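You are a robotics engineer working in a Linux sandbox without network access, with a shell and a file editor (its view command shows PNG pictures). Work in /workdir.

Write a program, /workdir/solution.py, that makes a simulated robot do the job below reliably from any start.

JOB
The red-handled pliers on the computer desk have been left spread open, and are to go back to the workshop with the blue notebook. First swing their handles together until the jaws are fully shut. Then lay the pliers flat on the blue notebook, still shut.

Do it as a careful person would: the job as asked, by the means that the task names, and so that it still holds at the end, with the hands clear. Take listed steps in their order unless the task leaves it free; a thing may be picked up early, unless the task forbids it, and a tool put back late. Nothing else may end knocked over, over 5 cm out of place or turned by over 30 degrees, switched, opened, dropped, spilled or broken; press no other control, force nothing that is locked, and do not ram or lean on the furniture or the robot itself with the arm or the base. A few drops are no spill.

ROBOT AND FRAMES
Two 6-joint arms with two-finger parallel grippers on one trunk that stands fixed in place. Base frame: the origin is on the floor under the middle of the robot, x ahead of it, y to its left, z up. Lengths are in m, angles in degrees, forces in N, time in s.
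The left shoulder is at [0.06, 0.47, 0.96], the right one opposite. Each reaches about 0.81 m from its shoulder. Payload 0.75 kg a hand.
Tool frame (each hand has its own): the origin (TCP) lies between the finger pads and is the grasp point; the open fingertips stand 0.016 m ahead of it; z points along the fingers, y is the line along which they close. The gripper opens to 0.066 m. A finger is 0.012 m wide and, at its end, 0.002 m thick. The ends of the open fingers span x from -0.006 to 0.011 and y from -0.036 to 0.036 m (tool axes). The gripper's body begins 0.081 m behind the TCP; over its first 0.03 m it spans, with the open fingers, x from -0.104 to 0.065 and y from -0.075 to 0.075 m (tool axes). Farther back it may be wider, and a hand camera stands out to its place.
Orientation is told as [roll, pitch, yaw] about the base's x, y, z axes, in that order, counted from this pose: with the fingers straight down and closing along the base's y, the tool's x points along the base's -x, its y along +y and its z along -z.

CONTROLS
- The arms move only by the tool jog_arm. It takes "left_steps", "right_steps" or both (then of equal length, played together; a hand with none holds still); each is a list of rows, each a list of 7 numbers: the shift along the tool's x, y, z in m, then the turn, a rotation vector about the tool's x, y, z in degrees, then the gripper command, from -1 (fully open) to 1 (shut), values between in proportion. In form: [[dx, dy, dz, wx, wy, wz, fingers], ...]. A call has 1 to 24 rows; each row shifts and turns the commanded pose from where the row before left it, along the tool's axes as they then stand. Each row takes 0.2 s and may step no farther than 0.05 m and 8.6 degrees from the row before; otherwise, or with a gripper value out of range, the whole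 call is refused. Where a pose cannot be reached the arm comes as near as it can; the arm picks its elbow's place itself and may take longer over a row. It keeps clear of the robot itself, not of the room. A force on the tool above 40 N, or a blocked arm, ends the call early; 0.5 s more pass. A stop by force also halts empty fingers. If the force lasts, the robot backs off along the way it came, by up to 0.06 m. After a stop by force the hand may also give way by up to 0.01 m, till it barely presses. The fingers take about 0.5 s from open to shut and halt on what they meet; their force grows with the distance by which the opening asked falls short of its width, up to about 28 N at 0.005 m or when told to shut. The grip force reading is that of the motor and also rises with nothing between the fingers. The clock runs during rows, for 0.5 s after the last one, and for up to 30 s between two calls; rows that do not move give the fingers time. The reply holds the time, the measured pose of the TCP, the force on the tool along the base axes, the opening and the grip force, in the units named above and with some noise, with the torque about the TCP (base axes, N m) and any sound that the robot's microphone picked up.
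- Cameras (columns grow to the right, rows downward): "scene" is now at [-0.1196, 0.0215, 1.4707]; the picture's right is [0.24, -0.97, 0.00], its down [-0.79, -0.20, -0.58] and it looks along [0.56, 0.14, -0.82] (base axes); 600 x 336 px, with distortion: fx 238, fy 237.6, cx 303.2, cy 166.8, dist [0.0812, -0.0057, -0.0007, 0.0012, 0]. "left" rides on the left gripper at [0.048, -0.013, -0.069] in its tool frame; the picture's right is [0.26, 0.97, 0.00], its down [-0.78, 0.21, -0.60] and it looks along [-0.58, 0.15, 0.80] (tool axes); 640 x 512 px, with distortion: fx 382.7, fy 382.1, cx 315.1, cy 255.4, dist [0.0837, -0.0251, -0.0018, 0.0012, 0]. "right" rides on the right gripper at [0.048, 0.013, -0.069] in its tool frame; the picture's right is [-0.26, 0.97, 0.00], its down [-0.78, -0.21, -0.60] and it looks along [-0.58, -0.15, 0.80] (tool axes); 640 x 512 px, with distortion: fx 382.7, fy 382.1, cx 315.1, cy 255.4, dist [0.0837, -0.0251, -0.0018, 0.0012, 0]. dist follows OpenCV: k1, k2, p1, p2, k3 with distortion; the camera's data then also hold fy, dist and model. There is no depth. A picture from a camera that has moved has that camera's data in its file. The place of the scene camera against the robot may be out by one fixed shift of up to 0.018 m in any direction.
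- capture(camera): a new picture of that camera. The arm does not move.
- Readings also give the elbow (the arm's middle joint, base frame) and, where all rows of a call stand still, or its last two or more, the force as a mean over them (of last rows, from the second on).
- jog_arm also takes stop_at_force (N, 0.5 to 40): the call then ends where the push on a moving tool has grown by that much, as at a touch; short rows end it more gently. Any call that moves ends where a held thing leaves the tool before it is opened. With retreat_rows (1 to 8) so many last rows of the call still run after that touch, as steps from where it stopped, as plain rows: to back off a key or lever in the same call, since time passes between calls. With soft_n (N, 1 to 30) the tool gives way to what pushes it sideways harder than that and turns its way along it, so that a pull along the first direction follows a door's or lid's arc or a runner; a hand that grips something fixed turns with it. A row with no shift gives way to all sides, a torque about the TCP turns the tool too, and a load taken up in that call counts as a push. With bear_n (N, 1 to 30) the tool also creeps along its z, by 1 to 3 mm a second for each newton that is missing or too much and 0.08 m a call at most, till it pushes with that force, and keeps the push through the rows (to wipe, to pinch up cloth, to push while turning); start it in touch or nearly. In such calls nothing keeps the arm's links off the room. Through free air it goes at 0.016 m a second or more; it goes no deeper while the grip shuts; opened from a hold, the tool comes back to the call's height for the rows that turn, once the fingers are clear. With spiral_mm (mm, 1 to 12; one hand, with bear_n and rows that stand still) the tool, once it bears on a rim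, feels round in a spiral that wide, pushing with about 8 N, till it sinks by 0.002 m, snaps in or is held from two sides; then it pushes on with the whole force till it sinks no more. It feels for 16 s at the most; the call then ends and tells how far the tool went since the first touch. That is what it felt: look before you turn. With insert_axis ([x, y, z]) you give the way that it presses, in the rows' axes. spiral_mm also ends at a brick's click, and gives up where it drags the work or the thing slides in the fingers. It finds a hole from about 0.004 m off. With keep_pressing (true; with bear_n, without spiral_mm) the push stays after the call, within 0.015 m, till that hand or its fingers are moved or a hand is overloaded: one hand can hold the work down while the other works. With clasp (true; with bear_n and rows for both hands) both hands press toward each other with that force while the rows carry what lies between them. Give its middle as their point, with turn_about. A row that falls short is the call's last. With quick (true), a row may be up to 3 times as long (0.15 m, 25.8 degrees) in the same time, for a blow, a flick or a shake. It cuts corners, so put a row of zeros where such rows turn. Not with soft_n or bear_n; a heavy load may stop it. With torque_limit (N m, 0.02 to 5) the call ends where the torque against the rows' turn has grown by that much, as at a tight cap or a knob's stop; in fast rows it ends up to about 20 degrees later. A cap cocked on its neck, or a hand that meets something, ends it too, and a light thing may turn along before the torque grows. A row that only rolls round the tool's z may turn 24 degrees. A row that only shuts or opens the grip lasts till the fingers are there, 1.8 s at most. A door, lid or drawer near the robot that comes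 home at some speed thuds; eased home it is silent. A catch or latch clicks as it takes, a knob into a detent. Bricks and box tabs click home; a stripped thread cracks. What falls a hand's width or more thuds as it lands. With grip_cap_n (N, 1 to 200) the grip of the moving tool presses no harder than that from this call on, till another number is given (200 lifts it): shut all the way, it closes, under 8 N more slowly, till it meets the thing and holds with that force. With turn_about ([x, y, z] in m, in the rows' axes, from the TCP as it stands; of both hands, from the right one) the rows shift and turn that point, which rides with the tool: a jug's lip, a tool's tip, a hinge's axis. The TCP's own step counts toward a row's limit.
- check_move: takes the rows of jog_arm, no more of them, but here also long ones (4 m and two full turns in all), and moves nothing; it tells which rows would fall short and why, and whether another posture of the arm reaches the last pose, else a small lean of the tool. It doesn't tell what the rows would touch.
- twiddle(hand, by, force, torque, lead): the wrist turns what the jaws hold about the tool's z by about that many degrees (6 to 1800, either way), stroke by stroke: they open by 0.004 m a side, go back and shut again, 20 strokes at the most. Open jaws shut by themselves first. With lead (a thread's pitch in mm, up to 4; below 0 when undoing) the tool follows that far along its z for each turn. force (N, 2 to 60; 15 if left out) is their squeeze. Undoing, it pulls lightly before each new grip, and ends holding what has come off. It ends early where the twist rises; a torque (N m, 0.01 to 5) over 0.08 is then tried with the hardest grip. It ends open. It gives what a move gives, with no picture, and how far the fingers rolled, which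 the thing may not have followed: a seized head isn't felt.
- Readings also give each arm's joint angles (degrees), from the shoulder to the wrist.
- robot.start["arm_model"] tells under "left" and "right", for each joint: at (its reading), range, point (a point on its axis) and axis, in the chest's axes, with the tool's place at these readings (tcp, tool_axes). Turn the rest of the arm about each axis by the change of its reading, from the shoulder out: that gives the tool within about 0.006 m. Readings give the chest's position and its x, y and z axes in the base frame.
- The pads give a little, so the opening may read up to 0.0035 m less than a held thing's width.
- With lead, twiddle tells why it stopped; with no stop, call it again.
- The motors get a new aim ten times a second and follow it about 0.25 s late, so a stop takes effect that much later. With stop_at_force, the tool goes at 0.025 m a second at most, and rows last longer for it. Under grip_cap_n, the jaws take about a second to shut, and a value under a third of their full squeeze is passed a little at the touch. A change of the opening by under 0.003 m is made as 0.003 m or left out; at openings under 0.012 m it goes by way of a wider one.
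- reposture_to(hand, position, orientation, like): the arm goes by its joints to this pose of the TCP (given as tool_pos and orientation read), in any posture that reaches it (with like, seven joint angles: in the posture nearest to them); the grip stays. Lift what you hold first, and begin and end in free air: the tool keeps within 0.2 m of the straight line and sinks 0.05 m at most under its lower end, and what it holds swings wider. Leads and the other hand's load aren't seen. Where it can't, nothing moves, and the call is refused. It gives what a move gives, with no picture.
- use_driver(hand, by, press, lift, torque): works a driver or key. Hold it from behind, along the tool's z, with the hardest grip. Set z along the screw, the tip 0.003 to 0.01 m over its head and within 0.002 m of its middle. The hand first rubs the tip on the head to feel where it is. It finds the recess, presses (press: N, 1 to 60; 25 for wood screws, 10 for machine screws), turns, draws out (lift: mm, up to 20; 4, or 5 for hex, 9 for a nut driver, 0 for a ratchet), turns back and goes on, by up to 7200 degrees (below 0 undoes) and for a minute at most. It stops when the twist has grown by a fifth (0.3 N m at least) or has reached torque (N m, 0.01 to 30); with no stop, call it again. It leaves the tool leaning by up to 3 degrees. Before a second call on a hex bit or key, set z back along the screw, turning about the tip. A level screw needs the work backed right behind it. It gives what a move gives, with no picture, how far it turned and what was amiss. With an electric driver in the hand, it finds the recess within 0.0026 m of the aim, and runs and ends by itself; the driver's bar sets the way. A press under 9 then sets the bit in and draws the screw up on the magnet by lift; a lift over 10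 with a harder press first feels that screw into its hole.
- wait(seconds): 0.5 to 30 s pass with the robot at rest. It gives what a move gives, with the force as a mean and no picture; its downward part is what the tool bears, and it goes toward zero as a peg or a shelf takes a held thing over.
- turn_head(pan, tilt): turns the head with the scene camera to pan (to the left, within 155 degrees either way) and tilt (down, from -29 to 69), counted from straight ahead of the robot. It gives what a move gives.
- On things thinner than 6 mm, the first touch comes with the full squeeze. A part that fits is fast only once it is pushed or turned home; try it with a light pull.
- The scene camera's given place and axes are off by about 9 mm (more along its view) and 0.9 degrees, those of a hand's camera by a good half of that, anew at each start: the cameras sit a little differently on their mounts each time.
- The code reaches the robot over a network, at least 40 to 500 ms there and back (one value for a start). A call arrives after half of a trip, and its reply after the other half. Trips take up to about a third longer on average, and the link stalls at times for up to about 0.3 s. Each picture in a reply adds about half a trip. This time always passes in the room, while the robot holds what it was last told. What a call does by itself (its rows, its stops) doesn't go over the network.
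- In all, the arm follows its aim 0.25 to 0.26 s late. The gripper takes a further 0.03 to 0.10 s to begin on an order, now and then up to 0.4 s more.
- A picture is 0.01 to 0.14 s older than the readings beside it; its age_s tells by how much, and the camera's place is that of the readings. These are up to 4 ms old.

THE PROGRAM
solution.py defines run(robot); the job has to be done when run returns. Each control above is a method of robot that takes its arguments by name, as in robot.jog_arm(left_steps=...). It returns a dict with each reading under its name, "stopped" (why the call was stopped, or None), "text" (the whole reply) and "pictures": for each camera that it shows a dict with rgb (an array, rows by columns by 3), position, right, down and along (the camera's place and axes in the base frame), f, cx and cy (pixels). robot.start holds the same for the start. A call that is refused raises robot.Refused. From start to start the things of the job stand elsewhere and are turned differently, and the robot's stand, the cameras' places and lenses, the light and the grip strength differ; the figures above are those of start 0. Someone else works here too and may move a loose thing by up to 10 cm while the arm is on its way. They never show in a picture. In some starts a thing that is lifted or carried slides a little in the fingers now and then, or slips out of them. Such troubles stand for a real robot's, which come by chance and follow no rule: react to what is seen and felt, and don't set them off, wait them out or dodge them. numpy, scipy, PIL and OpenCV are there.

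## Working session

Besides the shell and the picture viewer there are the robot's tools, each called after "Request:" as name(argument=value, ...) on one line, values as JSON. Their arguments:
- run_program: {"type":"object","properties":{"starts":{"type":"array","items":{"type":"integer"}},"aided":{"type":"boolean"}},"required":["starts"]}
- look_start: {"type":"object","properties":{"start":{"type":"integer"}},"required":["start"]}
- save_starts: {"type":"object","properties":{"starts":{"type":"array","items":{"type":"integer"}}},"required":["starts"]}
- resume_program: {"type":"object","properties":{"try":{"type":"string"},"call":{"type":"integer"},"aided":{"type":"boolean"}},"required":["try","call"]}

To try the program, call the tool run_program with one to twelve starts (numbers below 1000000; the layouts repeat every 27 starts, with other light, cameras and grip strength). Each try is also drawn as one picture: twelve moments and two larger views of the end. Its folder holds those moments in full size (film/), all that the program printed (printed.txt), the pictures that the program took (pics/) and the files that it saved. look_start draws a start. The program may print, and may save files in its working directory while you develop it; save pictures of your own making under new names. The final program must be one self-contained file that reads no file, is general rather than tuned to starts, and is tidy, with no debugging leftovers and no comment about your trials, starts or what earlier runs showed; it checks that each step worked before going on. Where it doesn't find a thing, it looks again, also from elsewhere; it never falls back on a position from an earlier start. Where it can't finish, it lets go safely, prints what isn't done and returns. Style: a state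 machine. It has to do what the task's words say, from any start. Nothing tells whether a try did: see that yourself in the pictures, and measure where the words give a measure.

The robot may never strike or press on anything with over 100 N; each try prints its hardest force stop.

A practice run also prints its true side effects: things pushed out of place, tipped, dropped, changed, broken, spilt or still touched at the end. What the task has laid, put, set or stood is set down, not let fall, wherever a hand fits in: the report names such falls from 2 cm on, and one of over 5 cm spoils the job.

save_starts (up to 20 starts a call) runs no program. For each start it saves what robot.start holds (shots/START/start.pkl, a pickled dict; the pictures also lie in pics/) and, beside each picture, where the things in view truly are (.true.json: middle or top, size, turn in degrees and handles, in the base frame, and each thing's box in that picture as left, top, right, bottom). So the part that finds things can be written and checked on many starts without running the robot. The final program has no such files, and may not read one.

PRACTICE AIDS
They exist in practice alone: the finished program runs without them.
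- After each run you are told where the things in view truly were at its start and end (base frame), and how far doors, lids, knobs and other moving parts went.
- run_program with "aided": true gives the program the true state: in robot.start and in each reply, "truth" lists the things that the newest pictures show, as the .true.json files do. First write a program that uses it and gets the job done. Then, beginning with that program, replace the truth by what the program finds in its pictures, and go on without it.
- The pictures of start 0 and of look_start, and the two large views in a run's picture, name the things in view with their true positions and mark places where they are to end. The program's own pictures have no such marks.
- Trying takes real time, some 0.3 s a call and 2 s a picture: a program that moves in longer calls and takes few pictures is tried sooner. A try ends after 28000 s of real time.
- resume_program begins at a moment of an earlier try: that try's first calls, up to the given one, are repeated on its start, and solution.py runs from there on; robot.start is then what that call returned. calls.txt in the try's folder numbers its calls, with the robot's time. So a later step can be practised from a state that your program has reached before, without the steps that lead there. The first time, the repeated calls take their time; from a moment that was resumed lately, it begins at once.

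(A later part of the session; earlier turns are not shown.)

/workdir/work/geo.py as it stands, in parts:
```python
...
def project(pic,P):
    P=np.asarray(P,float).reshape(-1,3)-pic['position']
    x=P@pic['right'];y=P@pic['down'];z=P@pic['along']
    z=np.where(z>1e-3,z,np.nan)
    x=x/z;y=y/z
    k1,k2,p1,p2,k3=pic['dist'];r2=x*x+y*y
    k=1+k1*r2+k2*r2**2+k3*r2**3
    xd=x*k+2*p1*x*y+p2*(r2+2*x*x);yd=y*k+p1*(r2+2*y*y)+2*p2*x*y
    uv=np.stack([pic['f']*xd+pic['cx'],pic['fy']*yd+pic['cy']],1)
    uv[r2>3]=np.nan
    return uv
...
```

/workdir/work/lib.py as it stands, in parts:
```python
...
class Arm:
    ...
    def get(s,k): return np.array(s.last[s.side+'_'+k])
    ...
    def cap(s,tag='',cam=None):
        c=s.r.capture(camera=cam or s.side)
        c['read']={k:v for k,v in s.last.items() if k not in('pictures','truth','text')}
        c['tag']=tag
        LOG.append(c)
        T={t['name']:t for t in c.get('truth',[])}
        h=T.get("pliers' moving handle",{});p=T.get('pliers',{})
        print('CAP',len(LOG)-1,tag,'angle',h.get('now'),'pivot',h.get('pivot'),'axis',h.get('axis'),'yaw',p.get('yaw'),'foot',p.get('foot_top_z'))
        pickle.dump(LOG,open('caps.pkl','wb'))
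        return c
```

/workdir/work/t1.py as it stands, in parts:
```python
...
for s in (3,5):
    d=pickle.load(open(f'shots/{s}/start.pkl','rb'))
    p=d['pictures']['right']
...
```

View /workdir/work/a.png

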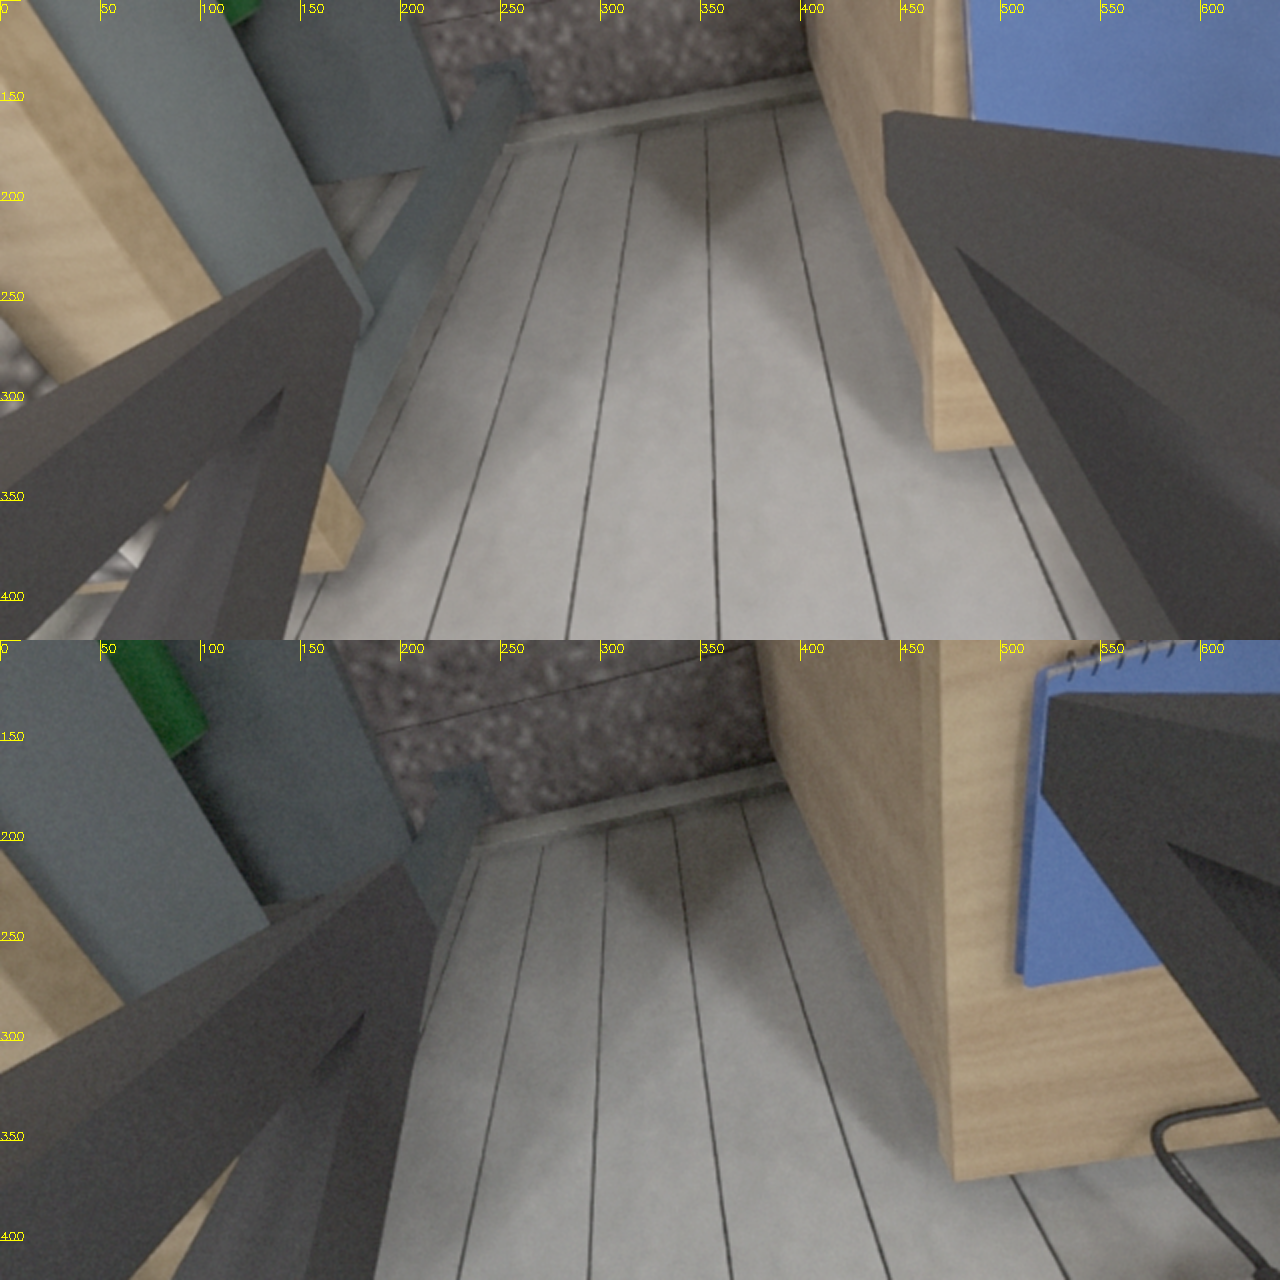

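```bash
cd /workdir; cat > work/fing.py <<'EOF'
import pickle,numpy as np,cv2,sys
from scipy.optimize import least_squares
from scipy.ndimage import map_coordinates
from scipy.spatial.transform import Rotation as Rot
sys.path.insert(0,'work')
from lib import rot
def proj(pic,Pc):
    x=Pc[...,0]/Pc[...,2];y=Pc[...,1]/Pc[...,2]
    k1,k2,p1,p2,k3=pic['dist'];r2=x*x+y*y
    k=1+k1*r2+k2*r2**2+k3*r2**3
    return np.stack([pic['f']*(x*k+2*p1*x*y+p2*(r2+2*x*x))+pic['cx'],pic['fy']*(y*k+p1*(r2+2*y*y)+2*p2*x*y)+pic['cy']],-1)
def edges(m,w=0.066):
    a,b,s1,sx,sy,th=m
    E=[]
    for sg in(-1,1):
        y=sg*w/2
        A=np.array([a,y,0.016]);B=np.array([-b,y,0.016]);O=np.array([a,y+sg*th,0.016])
        E+= [(A,B,8),(B,B+0.04*np.array([-s1,0,-1]),14),(O,O+0.018*np.array([sx,sg*sy,-1]),14)]
    return E
def samples(m,w=0.066):
    P=[];D=[]
    for p,q,n in edges(m,w):
        t=((np.arange(n)+1)/(n+1))[:,None]
        P.append(p+t*(q-p));D.append(np.tile((q-p)/np.linalg.norm(q-p),(n,1)))
    return np.vstack(P),np.vstack(D)
def nominal(side):
    s=1 if side=='right' else -1
    c=np.array([0.048,0.0126*s,-0.0688]);al=np.array([-0.5765,-0.1527*s,0.8026]);r=np.array([-0.256*s,0.9667,0.]);al/=np.linalg.norm(al);r-=al*(r@al);r/=np.linalg.norm(r)
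    return c,np.stack([r,np.cross(al,r),al],1)
def grads(rgb):
    g=cv2.GaussianBlur(np.log(rgb.astype(np.float32)+12),(0,0),1.2)
    return cv2.Sobel(g,cv2.CV_32F,1,0)/8,cv2.Sobel(g,cv2.CV_32F,0,1)/8
def uvn(pic,c,C,P,D):
    uv=proj(pic,(P-c)@C);t=proj(pic,(P+1e-4*D-c)@C)-uv
    t/=np.linalg.norm(t,axis=-1,keepdims=True)
    return uv,np.stack([-t[...,1],t[...,0]],-1)
def search(pic,side,m):
    c0,C=nominal(side);P,D=samples(m);gx,gy=grads(pic['rgb'])
    H,W=gx.shape[:2]
    # oriented edge maps
    K=12;maps=[]
    mag=np.sqrt((gx**2+gy**2).sum(-1))
    for k in range(K):
        a=np.pi*k/K
        e=np.linalg.norm(gx*np.cos(a)+gy*np.sin(a),axis=-1)
        e=np.minimum(e/0.05,1)*(e/(mag+1e-6))**8
        maps.append(cv2.GaussianBlur(cv2.dilate(e,np.ones((5,5))),(0,0),1.5))
    maps=np.stack(maps)
    g=np.stack(np.meshgrid(np.arange(-.014,.0141,.001),np.arange(-.014,.0141,.001),np.arange(-.022,.0221,.002)),-1).reshape(-1,3)@C.T
    uv,n=uvn(pic,(c0+g)[:,None],C,P,D)
    k=np.round(np.arctan2(n[...,1],n[...,0])/np.pi*K).astype(int)%K
    u=np.round(uv[...,0]).astype(int);v=np.round(uv[...,1]).astype(int)
    ok=(u>=0)&(u<W)&(v>=0)&(v<H)
    sc=(maps[k,v.clip(0,H-1),u.clip(0,W-1)]*ok).sum(1)/np.maximum(ok.sum(1),0.8*len(P))
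    i=sc.argmax()
    return c0+g[i],sc[i]
def measure(pic,c,C,m,rng=5):
    P,D=samples(m);gx,gy=grads(pic['rgb']);uv,n=uvn(pic,c,C,P,D)
    t=np.arange(-rng,rng+.01,.25)
    q=uv[:,None]+t[None,:,None]*n[:,None]
    e=sum((map_coordinates(gx[...,i],[q[...,1],q[...,0]],order=1)*n[:,:1]+map_coordinates(gy[...,i],[q[...,1],q[...,0]],order=1)*n[:,1:])**2 for i in range(3))**.5
    j=e.argmax(1);ok=(e.max(1)>0.025)&(j>0)&(j<len(t)-1)
    return q[np.arange(len(P)),j],ok
if __name__=='__main__':
    data=[]
    for s in range(27):
        d=pickle.load(open(f'shots/{s}/start.pkl','rb'))
        data.append((s,'right',d['pictures']['right']))
    # initial model from two labelled pictures
    lab={3:[[(163,224),(181,259)],[(165,333),(143,419)],[(110,249),(30,291)],[(441,157),(443,197)],[(507,322),(560,419)],[(486,160),(640,178)]],
         5:[[(201,210),(219,248)],[(210,295),(187,419)],[(134,243),(62,282)],[(524,129),(520,177)],[(579,263),(632,332)],[(532,126),(640,125)]]}
    c0,C=nominal('right')
    def res(x):
        m=np.array([x[0],x[0],*x[1:4],0.002]);r=[]
        for i,s in enumerate(lab):
            c=c0+x[4+3*i:7+3*i]
            for (p,q,n),L in zip(edges(m),lab[s]):
                l=proj(data[s][2],(p+np.linspace(-.1,1.3,300)[:,None]*(q-p)-c)@C)
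                for pt in L:
                    j=min(np.linalg.norm(l-pt,axis=1).argmin(),298);t=l[j+1]-l[j];t/=np.linalg.norm(t);r.append((pt-l[j])@[-t[1],t[0]])
        return np.r_[r,x[4:]/0.005]
    x=least_squares(res,[.0055,.25,.25,.3,0,0,0,0,0,0],x_scale=[.001,.1,.1,.1]+[.001]*6).x;print(x.round(4),np.abs(res(x)).max())
    m=np.array([x[0],x[0],*x[1:4],0.002])
    cs=[]
    for s,side,p in data:
        c,sc=search(p,side,m);cs.append(np.r_[c-c0,0,0,0])
    cs=np.array(cs)
    for it in range(3):
        obs=[measure(p,c0+cs[i,:3],C@Rot.from_rotvec(cs[i,3:]).as_matrix(),m) for i,(s,side,p) in enumerate(data)]
        def res2(x):
            m=x[:6];P,D=samples(m);r=[]
            for i,(s,side,p) in enumerate(data):
                y=x[6+6*i:12+6*i]
                uv,n=uvn(p,c0+y[:3],C@Rot.from_rotvec(y[3:]).as_matrix(),P,D)
                r+=[((obs[i][0]-uv)*n).sum(1)*obs[i][1],y[:3]/0.008,y[3:]/0.01]
            return np.concatenate(r)
        o=least_squares(res2,np.r_[m,cs.ravel()],loss='soft_l1',x_scale='jac',max_nfev=15);m=o.x[:6];cs=o.x[6:].reshape(-1,6)
        print(m.round(5),np.sqrt(np.mean(o.fun**2)))
    for i in range(27): print(i,(cs[i,:3]@C*1000).round(1),np.degrees(cs[i,3:]).round(2),obs[i][1].mean().round(2),round(search(data[i][2],'right',m)[1],2))
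    print(cs[:,:3].mean(0),(cs[:,:3]@C).std(0),np.degrees(cs[:,3:]).mean(0),np.degrees(cs[:,3:]).std(0))
EOF
time python3 work/fing.py
```

```text
[ 0.0057  0.1411  0.2769  0.2217 -0.0039  0.0019  0.0059 -0.0082 -0.0107
  0.0118] 5.424086030328508
[ 0.00587  0.00482  0.17058  0.26352  0.23584 -0.00038] 1.0206022346669457
[0.00926 0.00073 0.17101 0.2742  0.23827 0.0013 ] 0.9567070231223226
[0.00923 0.00073 0.17112 0.27979 0.19366 0.00158] 0.9868155061746434
0 [-7.2 -3.9 -6.2] [1.44 1.   0.52] 0.99 0.95
1 [-3.6 -2.6 -2.1] [1.43 0.98 0.66] 0.97 0.92
2 [-6.7  5.2  2.7] [-0.58  0.75  0.44] 0.88 0.85
3 [-1.7 -2.6  3.4] [0.34 2.49 0.37] 1.0 0.95
4 [-2.8 -2.1 -0.4] [0.32 2.07 0.6 ] 0.93 0.89
5 [-8.9 -1.7 13.7] [-0.46 -0.14  0.15] 0.99 0.95
6 [-0.5  0.6  5.5] [-0.17  2.31  0.69] 1.0 0.91
7 [-1.6 -1.2  3.1] [0.63 1.49 0.39] 0.97 0.94
8 [-5.  -0.8 -3.6] [1.55 0.68 0.32] 0.89 0.89
9 [-0.   1.2 10.1] [-0.56  1.63  0.98] 1.0 0.87
10 [-3.1 -3.   5.3] [0.09 2.31 0.12] 1.0 0.89
11 [-5.2 -3.8  1.2] [0.5  1.64 0.21] 0.99 0.91
12 [-12.6   6.2 -23.4] [ 0.06 -0.03 -0.27] 0.99 0.91
13 [-4.3 -2.3  4.9] [ 0.53  1.24 -0.13] 0.94 0.95
14 [-7.6 -0.1  5.3] [0.03 1.2  0.28] 1.0 0.96
15 [-3.2 -1.2  8.9] [-0.43  1.92  0.15] 1.0 0.94
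16 [-5.6 -0.7 -5.2] [0.91 1.66 0.65] 1.0 0.93
17 [-0.7  1.4  9.1] [-0.88  1.83  1.01] 1.0 0.95
18 [-5.2 -1.  -6.9] [1.44 1.98 0.75] 1.0 0.92
19 [ -7.7   2.  -11.2] [0.08 0.53 0.63] 0.86 0.88
20 [-2.2  6.4  0.4] [0.11 1.24 0.78] 0.97 0.96
21 [-2.9  0.4  5.2] [0.65 1.29 0.4 ] 0.97 0.97
22 [-1.7  3.3  3.5] [0.02 0.75 0.36] 0.96 0.96
23 [-1.3  4.6  1.2] [-0.19  2.55  0.5 ] 1.0 0.94
24 [-4.6 -3.3  6.1] [-0.08  1.99  0.06] 0.97 0.9
25 [-0.4 -2.1  1.8] [1.18 2.6  0.59] 1.0 0.93
26 [ 0.3  4.1 -1. ] [0.27 2.21 1.3 ] 0.96 0.87
[ 0.00025245 -0.0040042   0.00087056] [0.00304973 0.00303197 0.00730488] [0.3055343  1.48737544 0.46346186] [0.66325735 0.7401935  0.3413336 ]
real	0m25.836s
user	0m26.749s
sys	0m1.738s
```

```bash
cd /workdir; cat > work/fing2.py <<'EOF'
import sys;sys.path.insert(0,'work')
import fing
from fing import *
def edges(m,w=0.066):
    a,b,s1,sx,sy,th,sin,dz,dw=m
    E=[]
    for sg in(-1,1):
        y=sg*(w+dw)/2
        A=np.array([a,y,0.016+dz]);B=np.array([-b,y,0.016-dz]);O=A+[0,sg*th,0]
        E+= [(A,B,8),(B,B+0.04*np.array([-s1,sg*sin,-1]),14),(O,O+0.018*np.array([sx,sg*sy,-1]),14)]
    return E
fing.edges=edges
data=[]
for s in range(27):
    d=pickle.load(open(f'shots/{s}/start.pkl','rb'))
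    for side in('right','left'): data.append((s,side,d['pictures'][side]))
m=np.array([0.008,0.002,0.171,0.28,0.2,0.0015,0,0,0])
cs=[];keep=[]
for s,side,p in data:
    c,sc=search(p,side,m)
    if sc>0.7: cs.append(np.r_[c-nominal(side)[0],0,0,0]);keep.append((s,side,p))
data=keep;cs=np.array(cs);print(len(data))
from scipy.sparse import lil_matrix
for it in range(3):
    obs=[]
    for i,(s,side,p) in enumerate(data):
        c0,C=nominal(side);obs.append(measure(p,c0+cs[i,:3],C@Rot.from_rotvec(cs[i,3:]).as_matrix(),m,5 if it==0 else 3))
    def res2(x):
        m=x[:9];P,D=samples(m);r=[]
        for i,(s,side,p) in enumerate(data):
            c0,C=nominal(side)
            y=x[9+6*i:15+6*i]
            uv,n=uvn(p,c0+y[:3],C@Rot.from_rotvec(y[3:]).as_matrix(),P,D)
            e=((obs[i][0]-uv)*n).sum(1)*obs[i][1]
            r+=[np.sign(e)*np.sqrt(np.log1p((e/0.5)**2))*0.7,(y[:3]@C)/[0.003,0.003,0.007],y[3:]/0.008]
        return np.concatenate(r)
    S=lil_matrix((78*len(data),9+6*len(data)));S[:,:9]=1
    for i in range(len(data)):S[78*i:78*i+78,9+6*i:15+6*i]=1
    o=least_squares(res2,np.r_[m,cs.ravel()],x_scale='jac',max_nfev=40,jac_sparsity=S,tr_options=dict(atol=1e-10,btol=1e-10,maxiter=2000));m=o.x[:9];cs=o.x[9:].reshape(-1,6)
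    print(m.round(5),np.sqrt(np.mean(o.fun**2)))
for side in('right','left'):
    k=[i for i,d in enumerate(data) if d[1]==side];C=nominal(side)[1]
    print(side,len(k),(cs[k,:3]@C).mean(0).round(4),(cs[k,:3]@C).std(0).round(4),np.degrees(cs[k,3:]).mean(0).round(2),np.degrees(cs[k,3:]).std(0).round(2))
for i in range(len(data)):
    if data[i][1]=='right' and data[i][0] in(0,5,9,12,19): print(data[i][0],(cs[i,:3]@nominal('right')[1]*1000).round(1),np.degrees(cs[i,3:]).round(2))
EOF
time python3 work/fing2.py
```

```text
54
[ 7.8000e-03  1.9000e-03  3.4305e-01  2.1216e-01  4.0208e-01  1.9900e-03
  9.1280e-02 -3.0000e-05 -1.3900e-03] 0.5572287222162068
[ 7.8400e-03  1.8900e-03  3.4944e-01  2.0447e-01  4.2183e-01  1.8900e-03
  9.4370e-02 -3.0000e-05 -1.4100e-03] 0.4604400056973283
[ 7.8500e-03  1.8900e-03  3.4974e-01  2.0411e-01  4.2291e-01  1.8700e-03
  9.4340e-02 -3.0000e-05 -1.4000e-03] 0.4506100350174902
right 27 [-0.0008  0.0001  0.0041] [0.0037 0.0036 0.0072] [-0.02  0.05  0.04] [0.23 0.22 0.28]
left 27 [ 0.0003 -0.0003 -0.0004] [0.0031 0.0033 0.0056] [0.03 0.06 0.03] [0.22 0.27 0.32]
0 [-4.2 -5.5 -3.5] [ 0.15 -0.31  0.43]
5 [-8.4 -0.4 16.3] [-0.06 -0.09 -0.1 ]
9 [ 3.2  1.9 13.2] [-0.46  0.05  0.26]
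12 [-11.3   6.9 -22. ] [-0.08 -0.33  0.25]
19 [-4.2  1.8 -4.2] [ 0.07 -0.14 -0.32]
real	0m28.189s
user	0m27.009s
sys	0m1.328s
```

```bash
cd /workdir; python3 -c "
import pickle,cv2,numpy as np
c=pickle.load(open('runs/005_start0/caps.pkl','rb'));c3=pickle.load(open('runs/003_start0/caps.pkl','rb'));c4=pickle.load(open('runs/004_start0/caps.pkl','rb'))
f=lambda x,a,b,w,h,k:cv2.resize((255*(x['pictures']['right']['rgb'][b:b+h,a:a+w,::-1]/255.)**0.6).astype(np.uint8),None,fx=k,fy=k,interpolation=cv2.INTER_CUBIC)
cv2.imwrite('work/a.png',np.vstack([np.hstack([f(c[0],250,190,200,230,3),f(c4[5],230,160,200,230,3)]),f(c3[1],400,10,240,150,5)]))
"
```

```text
(no output)
```

View /workdir/work/a.png

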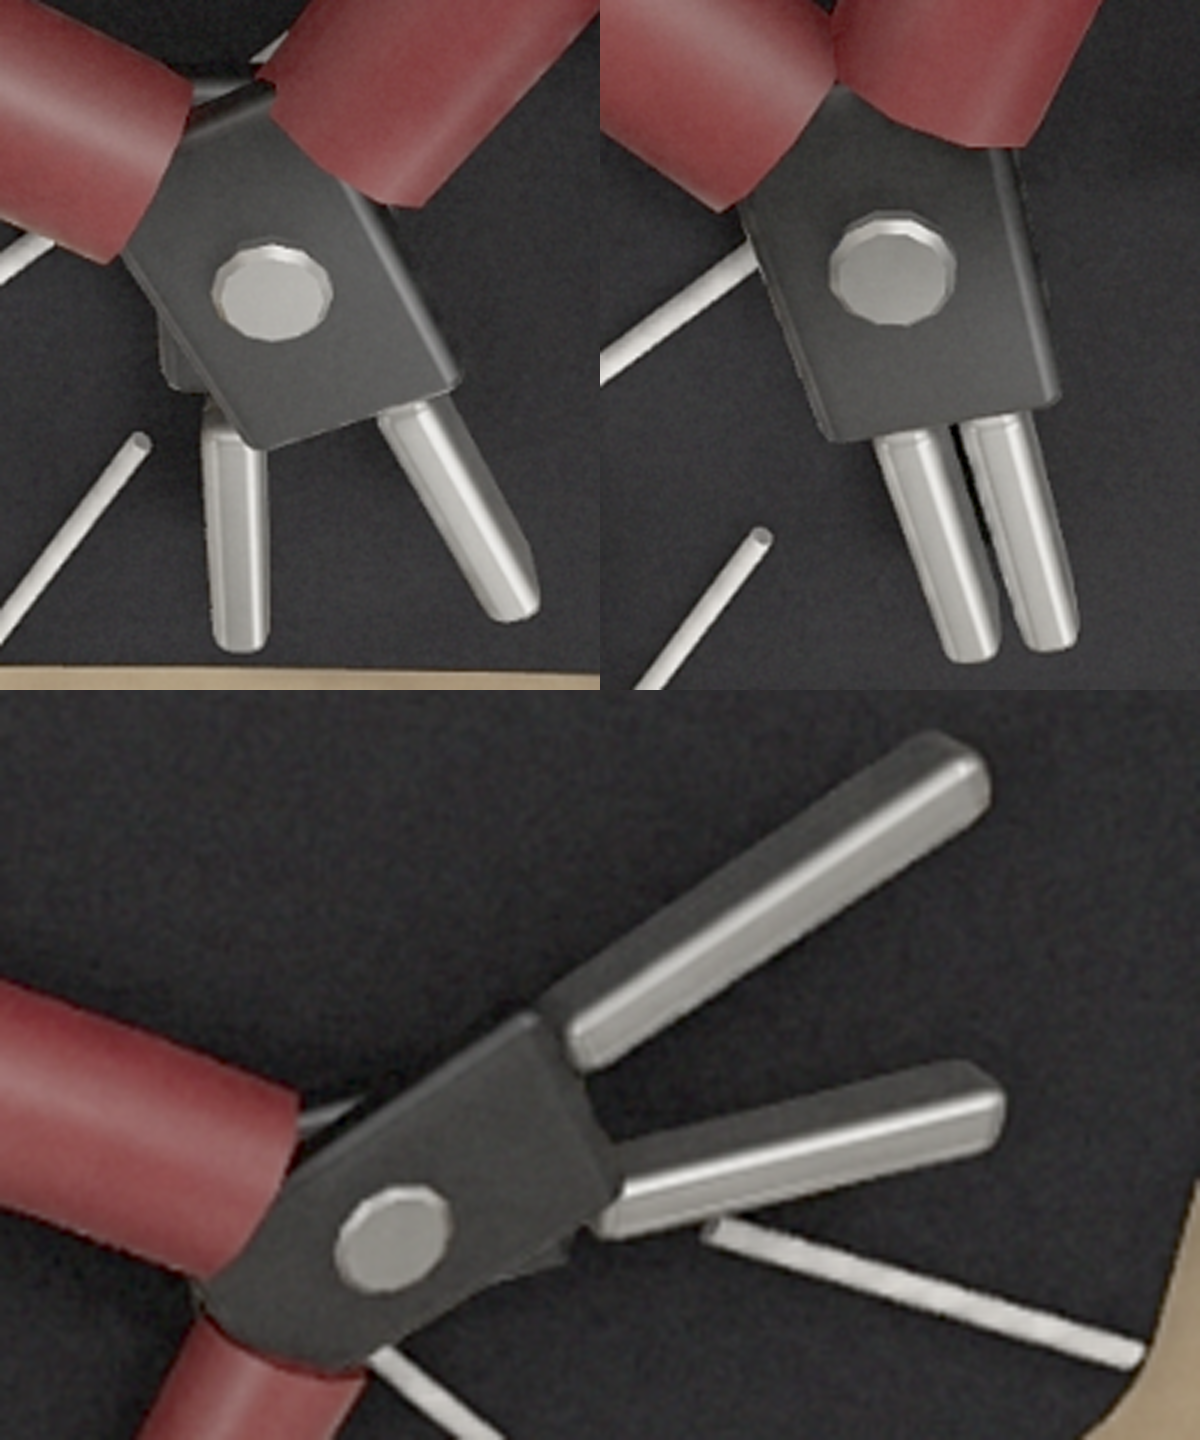

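```bash
cd /workdir; cat > work/vis.py <<'EOF'
from dataclasses import dataclass, replace

import cv2
import numpy as np
from scipy.ndimage import map_coordinates
from scipy.optimize import least_squares
from scipy.spatial.transform import Rotation

UP = np.array([0.0, 0.0, 1.0])
FINGERS_DOWN = np.diag([-1.0, 1.0, -1.0])

# The fingers in the tool frame.
FULL_OPENING = 0.066
TIP_Z = 0.016
TIP_X = (-0.0019, 0.0079)
TIP_INSET = 0.0007
TIP_THICKNESS = 0.0019
INNER_EDGE = np.array([-0.350, 0.094, -1.0])
OUTER_EDGE = np.array([0.204, 0.423, -1.0])

# The shut pliers: origin in the joint, x toward the jaws, z up.
HANDLE_X = (-0.011, -0.120)
HANDLE_Y = (0.0, -0.02, 0.062, 0.0085)
HANDLE_RADIUS = (0.0, 0.0, 0.008)
RIVET_RADIUS, RIVET_Z = 0.0047, 0.012
JAW_X, JAW_Y, JAW_Z = (0.022, 0.046), (0.0045, 0.004), 0.006
SPREAD = np.radians(25)


def unit(v):
    return v / np.linalg.norm(v, axis=-1, keepdims=True)


def turn(vector):
    return Rotation.from_rotvec(vector).as_matrix()


def wrap(angle):
    return (angle + np.pi) % (2 * np.pi) - np.pi


def tool_axes(orientation):
    return Rotation.from_euler("xyz", orientation, degrees=True).as_matrix() @ FINGERS_DOWN


class View:
    """A picture with the place and axes (right, down, along) of its camera."""

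    def __init__(self, picture, place=None, axes=None, hidden=()):
        self.picture = picture
        self.rgb = np.asarray(picture["rgb"], np.float32)
        self.place = np.asarray(picture["position"], float) if place is None else place
        self.axes = np.column_stack([picture[k] for k in ("right", "down", "along")]) if axes is None else axes
        self.hidden = hidden

    def pixels(self, local):
        """Pixels of points given in the camera's axes; far outside for what the lens can't see."""
        p = self.picture
        depth = np.maximum(local[..., 2], 1e-4)
        x, y = local[..., 0] / depth, local[..., 1] / depth
        k1, k2, p1, p2, k3 = p.get("dist", np.zeros(5))
        r2 = np.minimum(x * x + y * y, 3.5)
        radial = 1 + r2 * (k1 + r2 * (k2 + r2 * k3))
        u = x * radial + 2 * p1 * x * y + p2 * (r2 + 2 * x * x)
        v = y * radial + 2 * p2 * x * y + p1 * (r2 + 2 * y * y)
        uv = np.stack([p["f"] * u + p["cx"], p.get("fy", p["f"]) * v + p["cy"]], -1)
        return np.where(local[..., 2:] > 1e-3, uv, -1e4)

    def project(self, points):
        return self.pixels((points - self.place) @ self.axes)

    def in_frame(self, uv, margin=0):
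        rows, cols = self.rgb.shape[:2]
        return np.all((uv >= margin) & (uv <= np.array([cols, rows]) - 1 - margin), axis=-1)

    def sees(self, points, margin=0):
        """Which points are in the picture and not behind a finger."""
        seen = self.in_frame(self.project(points), margin)
        rays = unit(points - self.place)
        for planes in self.hidden:
            seen &= np.any(rays @ planes.T < -(margin + 2) / self.picture["f"], axis=-1)
        return seen

    def from_above(self, image, middle, reach, cell):
        """The image laid onto the level plane through middle, as [x, y] cells; zero where unseen."""
        steps = np.arange(-round(reach / cell), round(reach / cell) + 1) * cell
        points = middle + np.stack([*np.meshgrid(steps, steps, indexing="ij"), np.zeros((len(steps),) * 2)], -1)
        uv = self.project(points).astype(np.float32)
        return cv2.remap(image, uv[..., 0], uv[..., 1], cv2.INTER_LINEAR) * self.sees(points), points


def across(image, uv, normal, reach):
    """Profiles of the image through the points uv along their normals, and the offsets sampled."""
    offsets = np.arange(-reach, reach + 0.01, 0.5)
    at = uv[:, None] + offsets[None, :, None] * normal[:, None]
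    return map_coordinates(image, [at[..., 1], at[..., 0]], order=1, mode="nearest"), offsets


def peak(strength, offsets, least):
    """Offset of each profile's best peak, nearer ones preferred, and whether there is one."""
    inner = strength[:, 1:-1]
    crest = (inner >= strength[:, :-2]) & (inner >= strength[:, 2:]) & (inner > least)
    merit = crest * inner * (1 - 0.5 * (offsets[1:-1] / offsets[-1]) ** 2)
    rows, best = np.arange(len(strength)), merit.argmax(1) + 1
    left, mid, right = (strength[rows, best + i] for i in (-1, 0, 1))
    fine = 0.5 * (left - right) / np.minimum(left - 2 * mid + right, -1e-9)
    return offsets[best] + 0.5 * np.clip(fine, -1, 1), crest.any(1)


def square_to(direction):
    return unit(np.stack([-direction[..., 1], direction[..., 0]], -1) + 1e-12)


def damped(error, scale):
    """Residuals whose squares grow only slowly beyond scale."""
    return np.sign(error) * np.sqrt(np.log1p((error / scale) ** 2))


def finger_edges(opening):
    """Each finger's outline as the hand camera sees it: start, run and sample count of three edges."""
    fingers = []
    for side in (-1, 1):
        y = side * (opening / 2 - TIP_INSET)
        back, front = (np.array([x, y, TIP_Z]) for x in TIP_X)
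        mirror = np.array([1, side, 1])
        fingers.append([(back, front - back, 8), (back, 0.04 * INNER_EDGE * mirror, 14),
                        (front + [0, side * TIP_THICKNESS, 0], 0.018 * OUTER_EDGE * mirror, 14)])
    return fingers


def finger_shadows(place, opening):
    """For each finger, the inward normals of the planes through the camera that bound it."""
    shadows = []
    for edges in finger_edges(opening):
        inside = np.mean([start + run / 2 for start, run, _ in edges], axis=0) - place
        normals = unit(np.array([np.cross(start - place, run) for start, run, _ in edges]))
        shadows.append(normals * np.sign(normals @ inside)[:, None])
    return shadows


def calibrate_mount(pictures, place, axes):
    """Finds the hand camera's place and axes in the tool frame from the open fingers in its pictures.

    Returns them with the share of the fingers' outline that was found."""
    edges = [edge for finger in finger_edges(FULL_OPENING) for edge in finger]
    points = np.vstack([start + np.linspace(0, 1, n + 2)[1:-1, None] * run for start, run, n in edges])
    runs = np.vstack([np.tile(unit(run), (n, 1)) for _, run, n in edges])
    view = View(pictures[0])

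    def outline(shift, twist):
        seat = axes @ turn(twist)
        local = (points - place - shift @ axes.T) @ seat
        uv = view.pixels(local)
        return uv, square_to(view.pixels(local + 1e-4 * runs @ seat) - uv)

    logs = [cv2.GaussianBlur(np.log(np.float32(p["rgb"]) + 12), (0, 0), 1.2) for p in pictures]
    slopes = [(cv2.Sobel(g, cv2.CV_32F, 1, 0) / 8, cv2.Sobel(g, cv2.CV_32F, 0, 1) / 8) for g in logs]
    bins = 12
    maps = np.zeros((bins, *view.rgb.shape[:2]), np.float32)
    for du, dv in slopes:
        uu, uv, vv = (du * du).sum(-1), (du * dv).sum(-1), (dv * dv).sum(-1)
        for k in range(bins):
            c, s = np.float32([np.cos(np.pi * k / bins), np.sin(np.pi * k / bins)])
            energy = np.maximum(c * c * uu + 2 * c * s * uv + s * s * vv, 0)
            edge = np.minimum(np.sqrt(energy) / 0.05, 1) * (energy / (uu + vv + 1e-9)) ** 4
            maps[k] += cv2.GaussianBlur(cv2.dilate(edge, np.ones((5, 5))), (0, 0), 1.5)
    sideways = np.arange(-0.016, 0.0161, 0.001)
    best, shift = -1, None
    for depth in np.arange(-0.030, 0.0301, 0.002):
        shifts = np.stack(np.meshgrid(sideways, sideways, [depth]), -1).reshape(-1, 1, 3)
        uv, normal = outline(shifts, np.zeros(3))
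        inside = view.in_frame(uv)
        k = np.round(np.arctan2(normal[..., 1], normal[..., 0]) / np.pi * bins).astype(int) % bins
        u, v = np.moveaxis(np.round(uv).astype(int) * inside[..., None], -1, 0)
        score = (maps[k, v, u] * inside).sum(1) / np.maximum(inside.sum(1), 0.8 * len(points))
        if score.max() > best:
            best, shift = score.max(), shifts[score.argmax(), 0]

    x = np.r_[shift, np.zeros(3)]
    for reach in (6, 4, 3):
        uv, normal = outline(x[:3], x[3:])
        strength = 0
        for g in logs:
            profiles = [across(g[..., c], uv, normal, reach) for c in range(3)]
            offsets = profiles[0][1]
            strength += np.sqrt(sum(np.gradient(p, 0.5, axis=1) ** 2 for p, _ in profiles)) / len(logs)
        offset, found = peak(strength, offsets, 0.025)
        found &= view.in_frame(uv, reach)
        target = uv + offset[:, None] * normal

        def errors(y):
            return ((outline(y[:3], y[3:])[0] - target) * normal).sum(1)[found]

        x = least_squares(lambda y: np.r_[damped(errors(y), 0.7), y[:3] / [0.005, 0.005, 0.01], y[3:] / 0.006],
                          x, x_scale=[0.001] * 3 + [0.01] * 3).x
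    share = np.sum(np.abs(errors(x)) < 1.2) / view.in_frame(uv, reach).sum()
    return place + axes @ x[:3], axes @ turn(x[3:]), share


@dataclass
class Pliers:
    """Place of the joint, axes (x midway between the jaws, z up) and opening angle."""
    place: np.ndarray
    axes: np.ndarray
    spread: float

    @property
    def heading(self):
        return np.arctan2(self.axes[1, 0], self.axes[0, 0])

    def half(self, side, points):
        """Points of the half whose handle lies on that side, in the base frame."""
        return self.place + (points * [1, side, 1]) @ (self.axes @ turn(-side * self.spread / 2 * UP)).T

    def nudged(self, x):
        return Pliers(self.place + x[:3], turn(x[3:6]) @ self.axes, self.spread + x[6])


def handle_line(t):
    """A handle's middle line and radius at the fractions t of its length."""
    return (np.column_stack([HANDLE_X[0] + t * (HANDLE_X[1] - HANDLE_X[0]), np.polyval(HANDLE_Y, t), 0 * t]),
            np.polyval(HANDLE_RADIUS, t))


def pliers_marks(pliers, eye):
    """Points by which the pliers show from eye, each with the way outward: handles, rivet, jaws."""
    t = np.r_[np.linspace(0.06, 0.94, 14), 1.0]
    line, radius = handle_line(t)
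    ahead, radius = handle_line(t + 1e-3)[0], radius[:, None]
    points, outward = [], []
    for side in (-1, 1):
        middle = pliers.half(side, line)
        along = unit(pliers.half(side, ahead) - middle)
        to_eye = eye - middle
        to_eye -= along * (to_eye * along).sum(1, keepdims=True)
        sine = np.minimum(radius / np.linalg.norm(to_eye, axis=1, keepdims=True), 0.9)
        for flank in (-1, 1):
            out = flank * np.sqrt(1 - sine ** 2) * np.cross(along, unit(to_eye)) + sine * unit(to_eye)
            points.append((middle + radius * out)[:-1])
            outward.append(out[:-1])
        facing = np.tanh(8 * along[-1] @ unit(eye - middle[-1]))
        points.append(middle[-1:] - 0.9 * facing * radius[-1] * unit(to_eye[-1:]))
        outward.append(along[-1:])
    angle = np.arange(12) * np.pi / 6
    ring = np.column_stack([np.cos(angle), np.sin(angle), 0 * angle]) @ pliers.axes.T
    points.append(pliers.place + RIVET_Z * pliers.axes[:, 2] + RIVET_RADIUS * ring)
    outward.append(ring)
    ridge = np.linspace([JAW_X[0], -JAW_Y[0], JAW_Z], [JAW_X[1], -JAW_Y[1], JAW_Z], 6)
    for side in (-1, 1):
        points.append(pliers.half(side, ridge))
        outward.append(unit(pliers.half(side, ridge - [0, 1e-3, 0]) - points[-1]))
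    return np.vstack(points), np.vstack(outward)


HANDLES, RIVET, JAWS = slice(0, 58), slice(58, 70), slice(70, 82)


def colour_ratios(rgb):
    """How red and how blue each pixel is; wood and greys are neither."""
    r, g, b = np.moveaxis(np.log(cv2.GaussianBlur(rgb, (0, 0), 0.6) + 10), -1, 0)
    return r - 1.65 * g + 0.65 * b, b - r


def best_match(layer, templates):
    """Index of the template that fits the layer best, its cell and its score."""
    pad = templates[0].shape[0] // 2
    padded = np.pad(layer, pad).astype(np.float32)
    best = (-np.inf, None, None)
    for i, template in enumerate(templates):
        _, score, _, (col, row) = cv2.minMaxLoc(cv2.matchTemplate(padded, template, cv2.TM_CCORR))
        if score > best[0]:
            best = (score, i, (row, col))
    return best[1], best[2], best[0]


def spot_pliers(view, middle, reach):
    """Rough pose of the pliers near middle from the V of their red handles, or None."""
    cell, half = 0.003, 46
    red = np.clip((colour_ratios(view.rgb)[0] - 0.2) / 0.2, 0, 1)
    layer, points = view.from_above(1.25 * red - 0.25, middle, reach, cell)
    line, _ = handle_line(np.linspace(0.05, 0.95, 8))
    poses = [Pliers(np.zeros(3), turn(heading * UP), spread)
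             for heading in np.radians(np.arange(0, 360, 5)) for spread in np.linspace(0, SPREAD, 4)]
    templates = []
    for pose in poses:
        template = np.zeros((2 * half + 1,) * 2, np.float32)
        strokes = [np.int32((pose.half(side, line)[:, 1::-1] / cell + half) * 16) for side in (-1, 1)]
        cv2.polylines(template, strokes, False, 1.0, 4, shift=4)
        templates.append(template / template.sum())
    i, at, score = best_match(layer, templates)
    return (replace(poses[i], place=points[at]), score)


def measure_pliers(view, pliers, slack):
    """Where the picture shows the marks of the pliers, up to slack (m) from the expected places."""
    points, outward = pliers_marks(pliers, view.place)
    scale = view.picture["f"] / np.linalg.norm(pliers.place - view.place)
    uv = view.project(points)
    rays = unit(points - view.place)
    tangent = np.cross(outward, np.where(np.arange(len(points))[:, None] < HANDLES.stop, rays, pliers.axes[:, 2]))
    normal = square_to(view.project(points + 1e-4 * tangent) - uv)
    normal *= np.sign(((view.project(points + 1e-4 * outward) - uv) * normal).sum(1))[:, None]
    smooth = cv2.GaussianBlur(view.rgb, (0, 0), 1.0)
    red, grey = smooth @ np.float32([1, -1.65, 0.65]), smooth.min(-1)
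    ridges = cv2.GaussianBlur(grey, (0, 0), 0.0013 * scale) - cv2.GaussianBlur(grey, (0, 0), 0.004 * scale)
    offset, found = np.zeros(len(uv)), np.zeros(len(uv), bool)
    for part, image, reach in ((HANDLES, red, slack), (RIVET, grey, min(slack, 0.004)), (JAWS, ridges, min(slack, 0.003))):
        profile, offsets = across(image, uv[part], normal[part], max(3, round(reach * scale)))
        strength = profile if part is JAWS else -np.gradient(profile, 0.5, axis=1)
        offset[part], found[part] = peak(strength, offsets, 8 if part is JAWS else 3)
    seen = view.sees(points, 5)
    return uv + offset[:, None] * normal, normal, found & seen, seen
EOF
cat > work/model.py <<'EOF'
import sys,pickle;sys.path.insert(0,'work')
import vis
from vis import *
from fing import nominal
def load(run):
    caps=pickle.load(open(run+'/caps.pkl','rb'));out=[]
    for c in caps:
        if 'right' not in c['pictures']: continue
        T={t['name']:t for t in c['truth']}
        op=[float(l.split(':')[1]) for l in c['text'].split('\n') if l.startswith('right_opening')][0]
        out.append(dict(pic=c['pictures']['right'],op=op,h=T.get("pliers' moving handle"),p=T.get('pliers'),n=T.get('notebook'),tag=c.get('tag')))
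    return out
c0,C0=nominal('right')
def mkview(d,mount):
    v=View(d['pic']);R=v.axes@C0.T;u,_,w=np.linalg.svd(R);R=u@w;t=v.place-R@c0
    d['R']=R;d['t']=t
    return View(d['pic'],t+R@mount[0],R@mount[1],[s@R.T for s in finger_shadows(mount[0],d['op'])])
def fit(view,pl,fixspread=False):
    x=np.zeros(7)
    for k,slack in enumerate((0.012,0.008,0.005,0.003,0.002,0.002)):
        tg,n,ok,seen=measure_pliers(view,pl.nudged(x),slack)
        if k<2: ok[HANDLES.stop:]=False
        def res(y):
            e=((view.project(pliers_marks(pl.nudged(y),view.place)[0])-tg)*n).sum(1)[ok]
            return np.r_[damped(e,slack*700),y/[.03,.03,.012,.06,.06,.3,1e-4 if fixspread else .2]]
        x=least_squares(res,x,x_scale=[.001]*3+[.01]*4).x
    return pl.nudged(x)
def draw(view,pl):
    im=(255*(view.rgb[:,:,::-1]/255.)**0.7).astype(np.uint8).copy()
    P=pliers_marks(pl,view.place)[0]
    for uv,s in zip(view.project(P),view.sees(P,5)):
        if np.abs(uv).max()<2000: cv2.circle(im,tuple(np.int32(uv*8).tolist()),14,(0,255,0) if s else (255,0,0),-1,cv2.LINE_AA,3)
    return im
if __name__=='__main__':
    D=load('runs/003_start0')+load('runs/004_start0')+load('runs/005_start0')[::4]
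    st=pickle.load(open('shots/0/start.pkl','rb'))['pictures']['right']
    mount=calibrate_mount([st,D[0]['pic'],D[1]['pic']],c0,C0);print((mount[0]-c0)@C0,mount[2])
    V=[];PL=[]
    for d in D:
        v=mkview(d,mount);pl,sc=spot_pliers(v,np.array([.42,-.1,.763]),0.15)
        pl.spread=np.radians(d['h']['now']);pl=fit(v,pl,True);V.append(v);PL.append(pl)
        print(round(sc,2),pl.place.round(4),np.degrees(pl.heading).round(1),pl.axes[:,2].round(3))
    def setm(m):
        vis.HANDLE_Y=tuple(m[:4]);vis.HANDLE_RADIUS=tuple(m[4:7]);vis.RIVET_RADIUS=m[7];vis.JAW_Y=tuple(m[8:10]);vis.JAW_Z=m[10];vis.RIVET_Z=m[11]
    m=np.r_[vis.HANDLE_Y,vis.HANDLE_RADIUS,vis.RIVET_RADIUS,vis.JAW_Y,vis.JAW_Z,vis.RIVET_Z]
    for it,slack in enumerate((.004,.003,.002,.0015)):
        O=[measure_pliers(v,p,slack) for v,p in zip(V,PL)]
        def res(x):
            setm(x[:12]);r=[[(x[11]-.012)/.001]]
            for i,(v,p,(tg,n,ok,seen)) in enumerate(zip(V,PL,O)):
                q=p.nudged(np.r_[x[12+6*i:18+6*i],0])
                r+=[damped(((v.project(pliers_marks(q,v.place)[0])-tg)*n).sum(1)[ok],slack*700),q.axes[:2,2]/.08]
            return np.concatenate(r)
        o=least_squares(res,np.r_[m,np.zeros(6*len(V))],x_scale='jac',max_nfev=10);m=o.x[:12];setm(m)
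        PL=[p.nudged(np.r_[o.x[12+6*i:18+6*i],0]) for i,p in enumerate(PL)]
        print(m.round(5).tolist(),np.sqrt(np.mean(o.fun**2)))
    for d,v,pl in zip(D,V,PL):
        q=fit(v,pl);print(d['t'].round(3),pl.place.round(4),np.degrees(pl.heading).round(1),pl.axes[:,2].round(3),'in tool',(d['R'].T@(pl.place-d['t'])).round(4),'spread',np.degrees(q.spread).round(1),d['h']['now'])
    ims=[draw(V[i],PL[i]) for i in (1,2,3,6,8,11)]
    cv2.imwrite('work/a.png',cv2.resize(np.vstack([np.hstack(ims[:3]),np.hstack(ims[3:])]),None,fx=.8,fy=.8,interpolation=cv2.INTER_AREA))
EOF
time python3 work/model.py
```

```text
Traceback (most recent call last):
  File "/workdir/work/model.py", line 35, in <module>
    D=load('runs/003_start0')+load('runs/004_start0')+load('runs/005_start0')[::4]
      ~~~~^^^^^^^^^^^^^^^^^^^
  File "/workdir/work/model.py", line 10, in load
    op=[float(l.split(':')[1]) for l in c['text'].split('\n') if l.startswith('right_opening')][0]
       ~~~~~~~~~~~~~~~~~~~~~~~~~~~~~~~~~~~~~~~~~~~~~~~~~~~~~~~~~~~~~~~~~~~~~~~~~~~~~~~~~~~~~~~~^^^
IndexError: list index out of range

real	0m0.539s
user	0m0.504s
sys	0m0.104s
```

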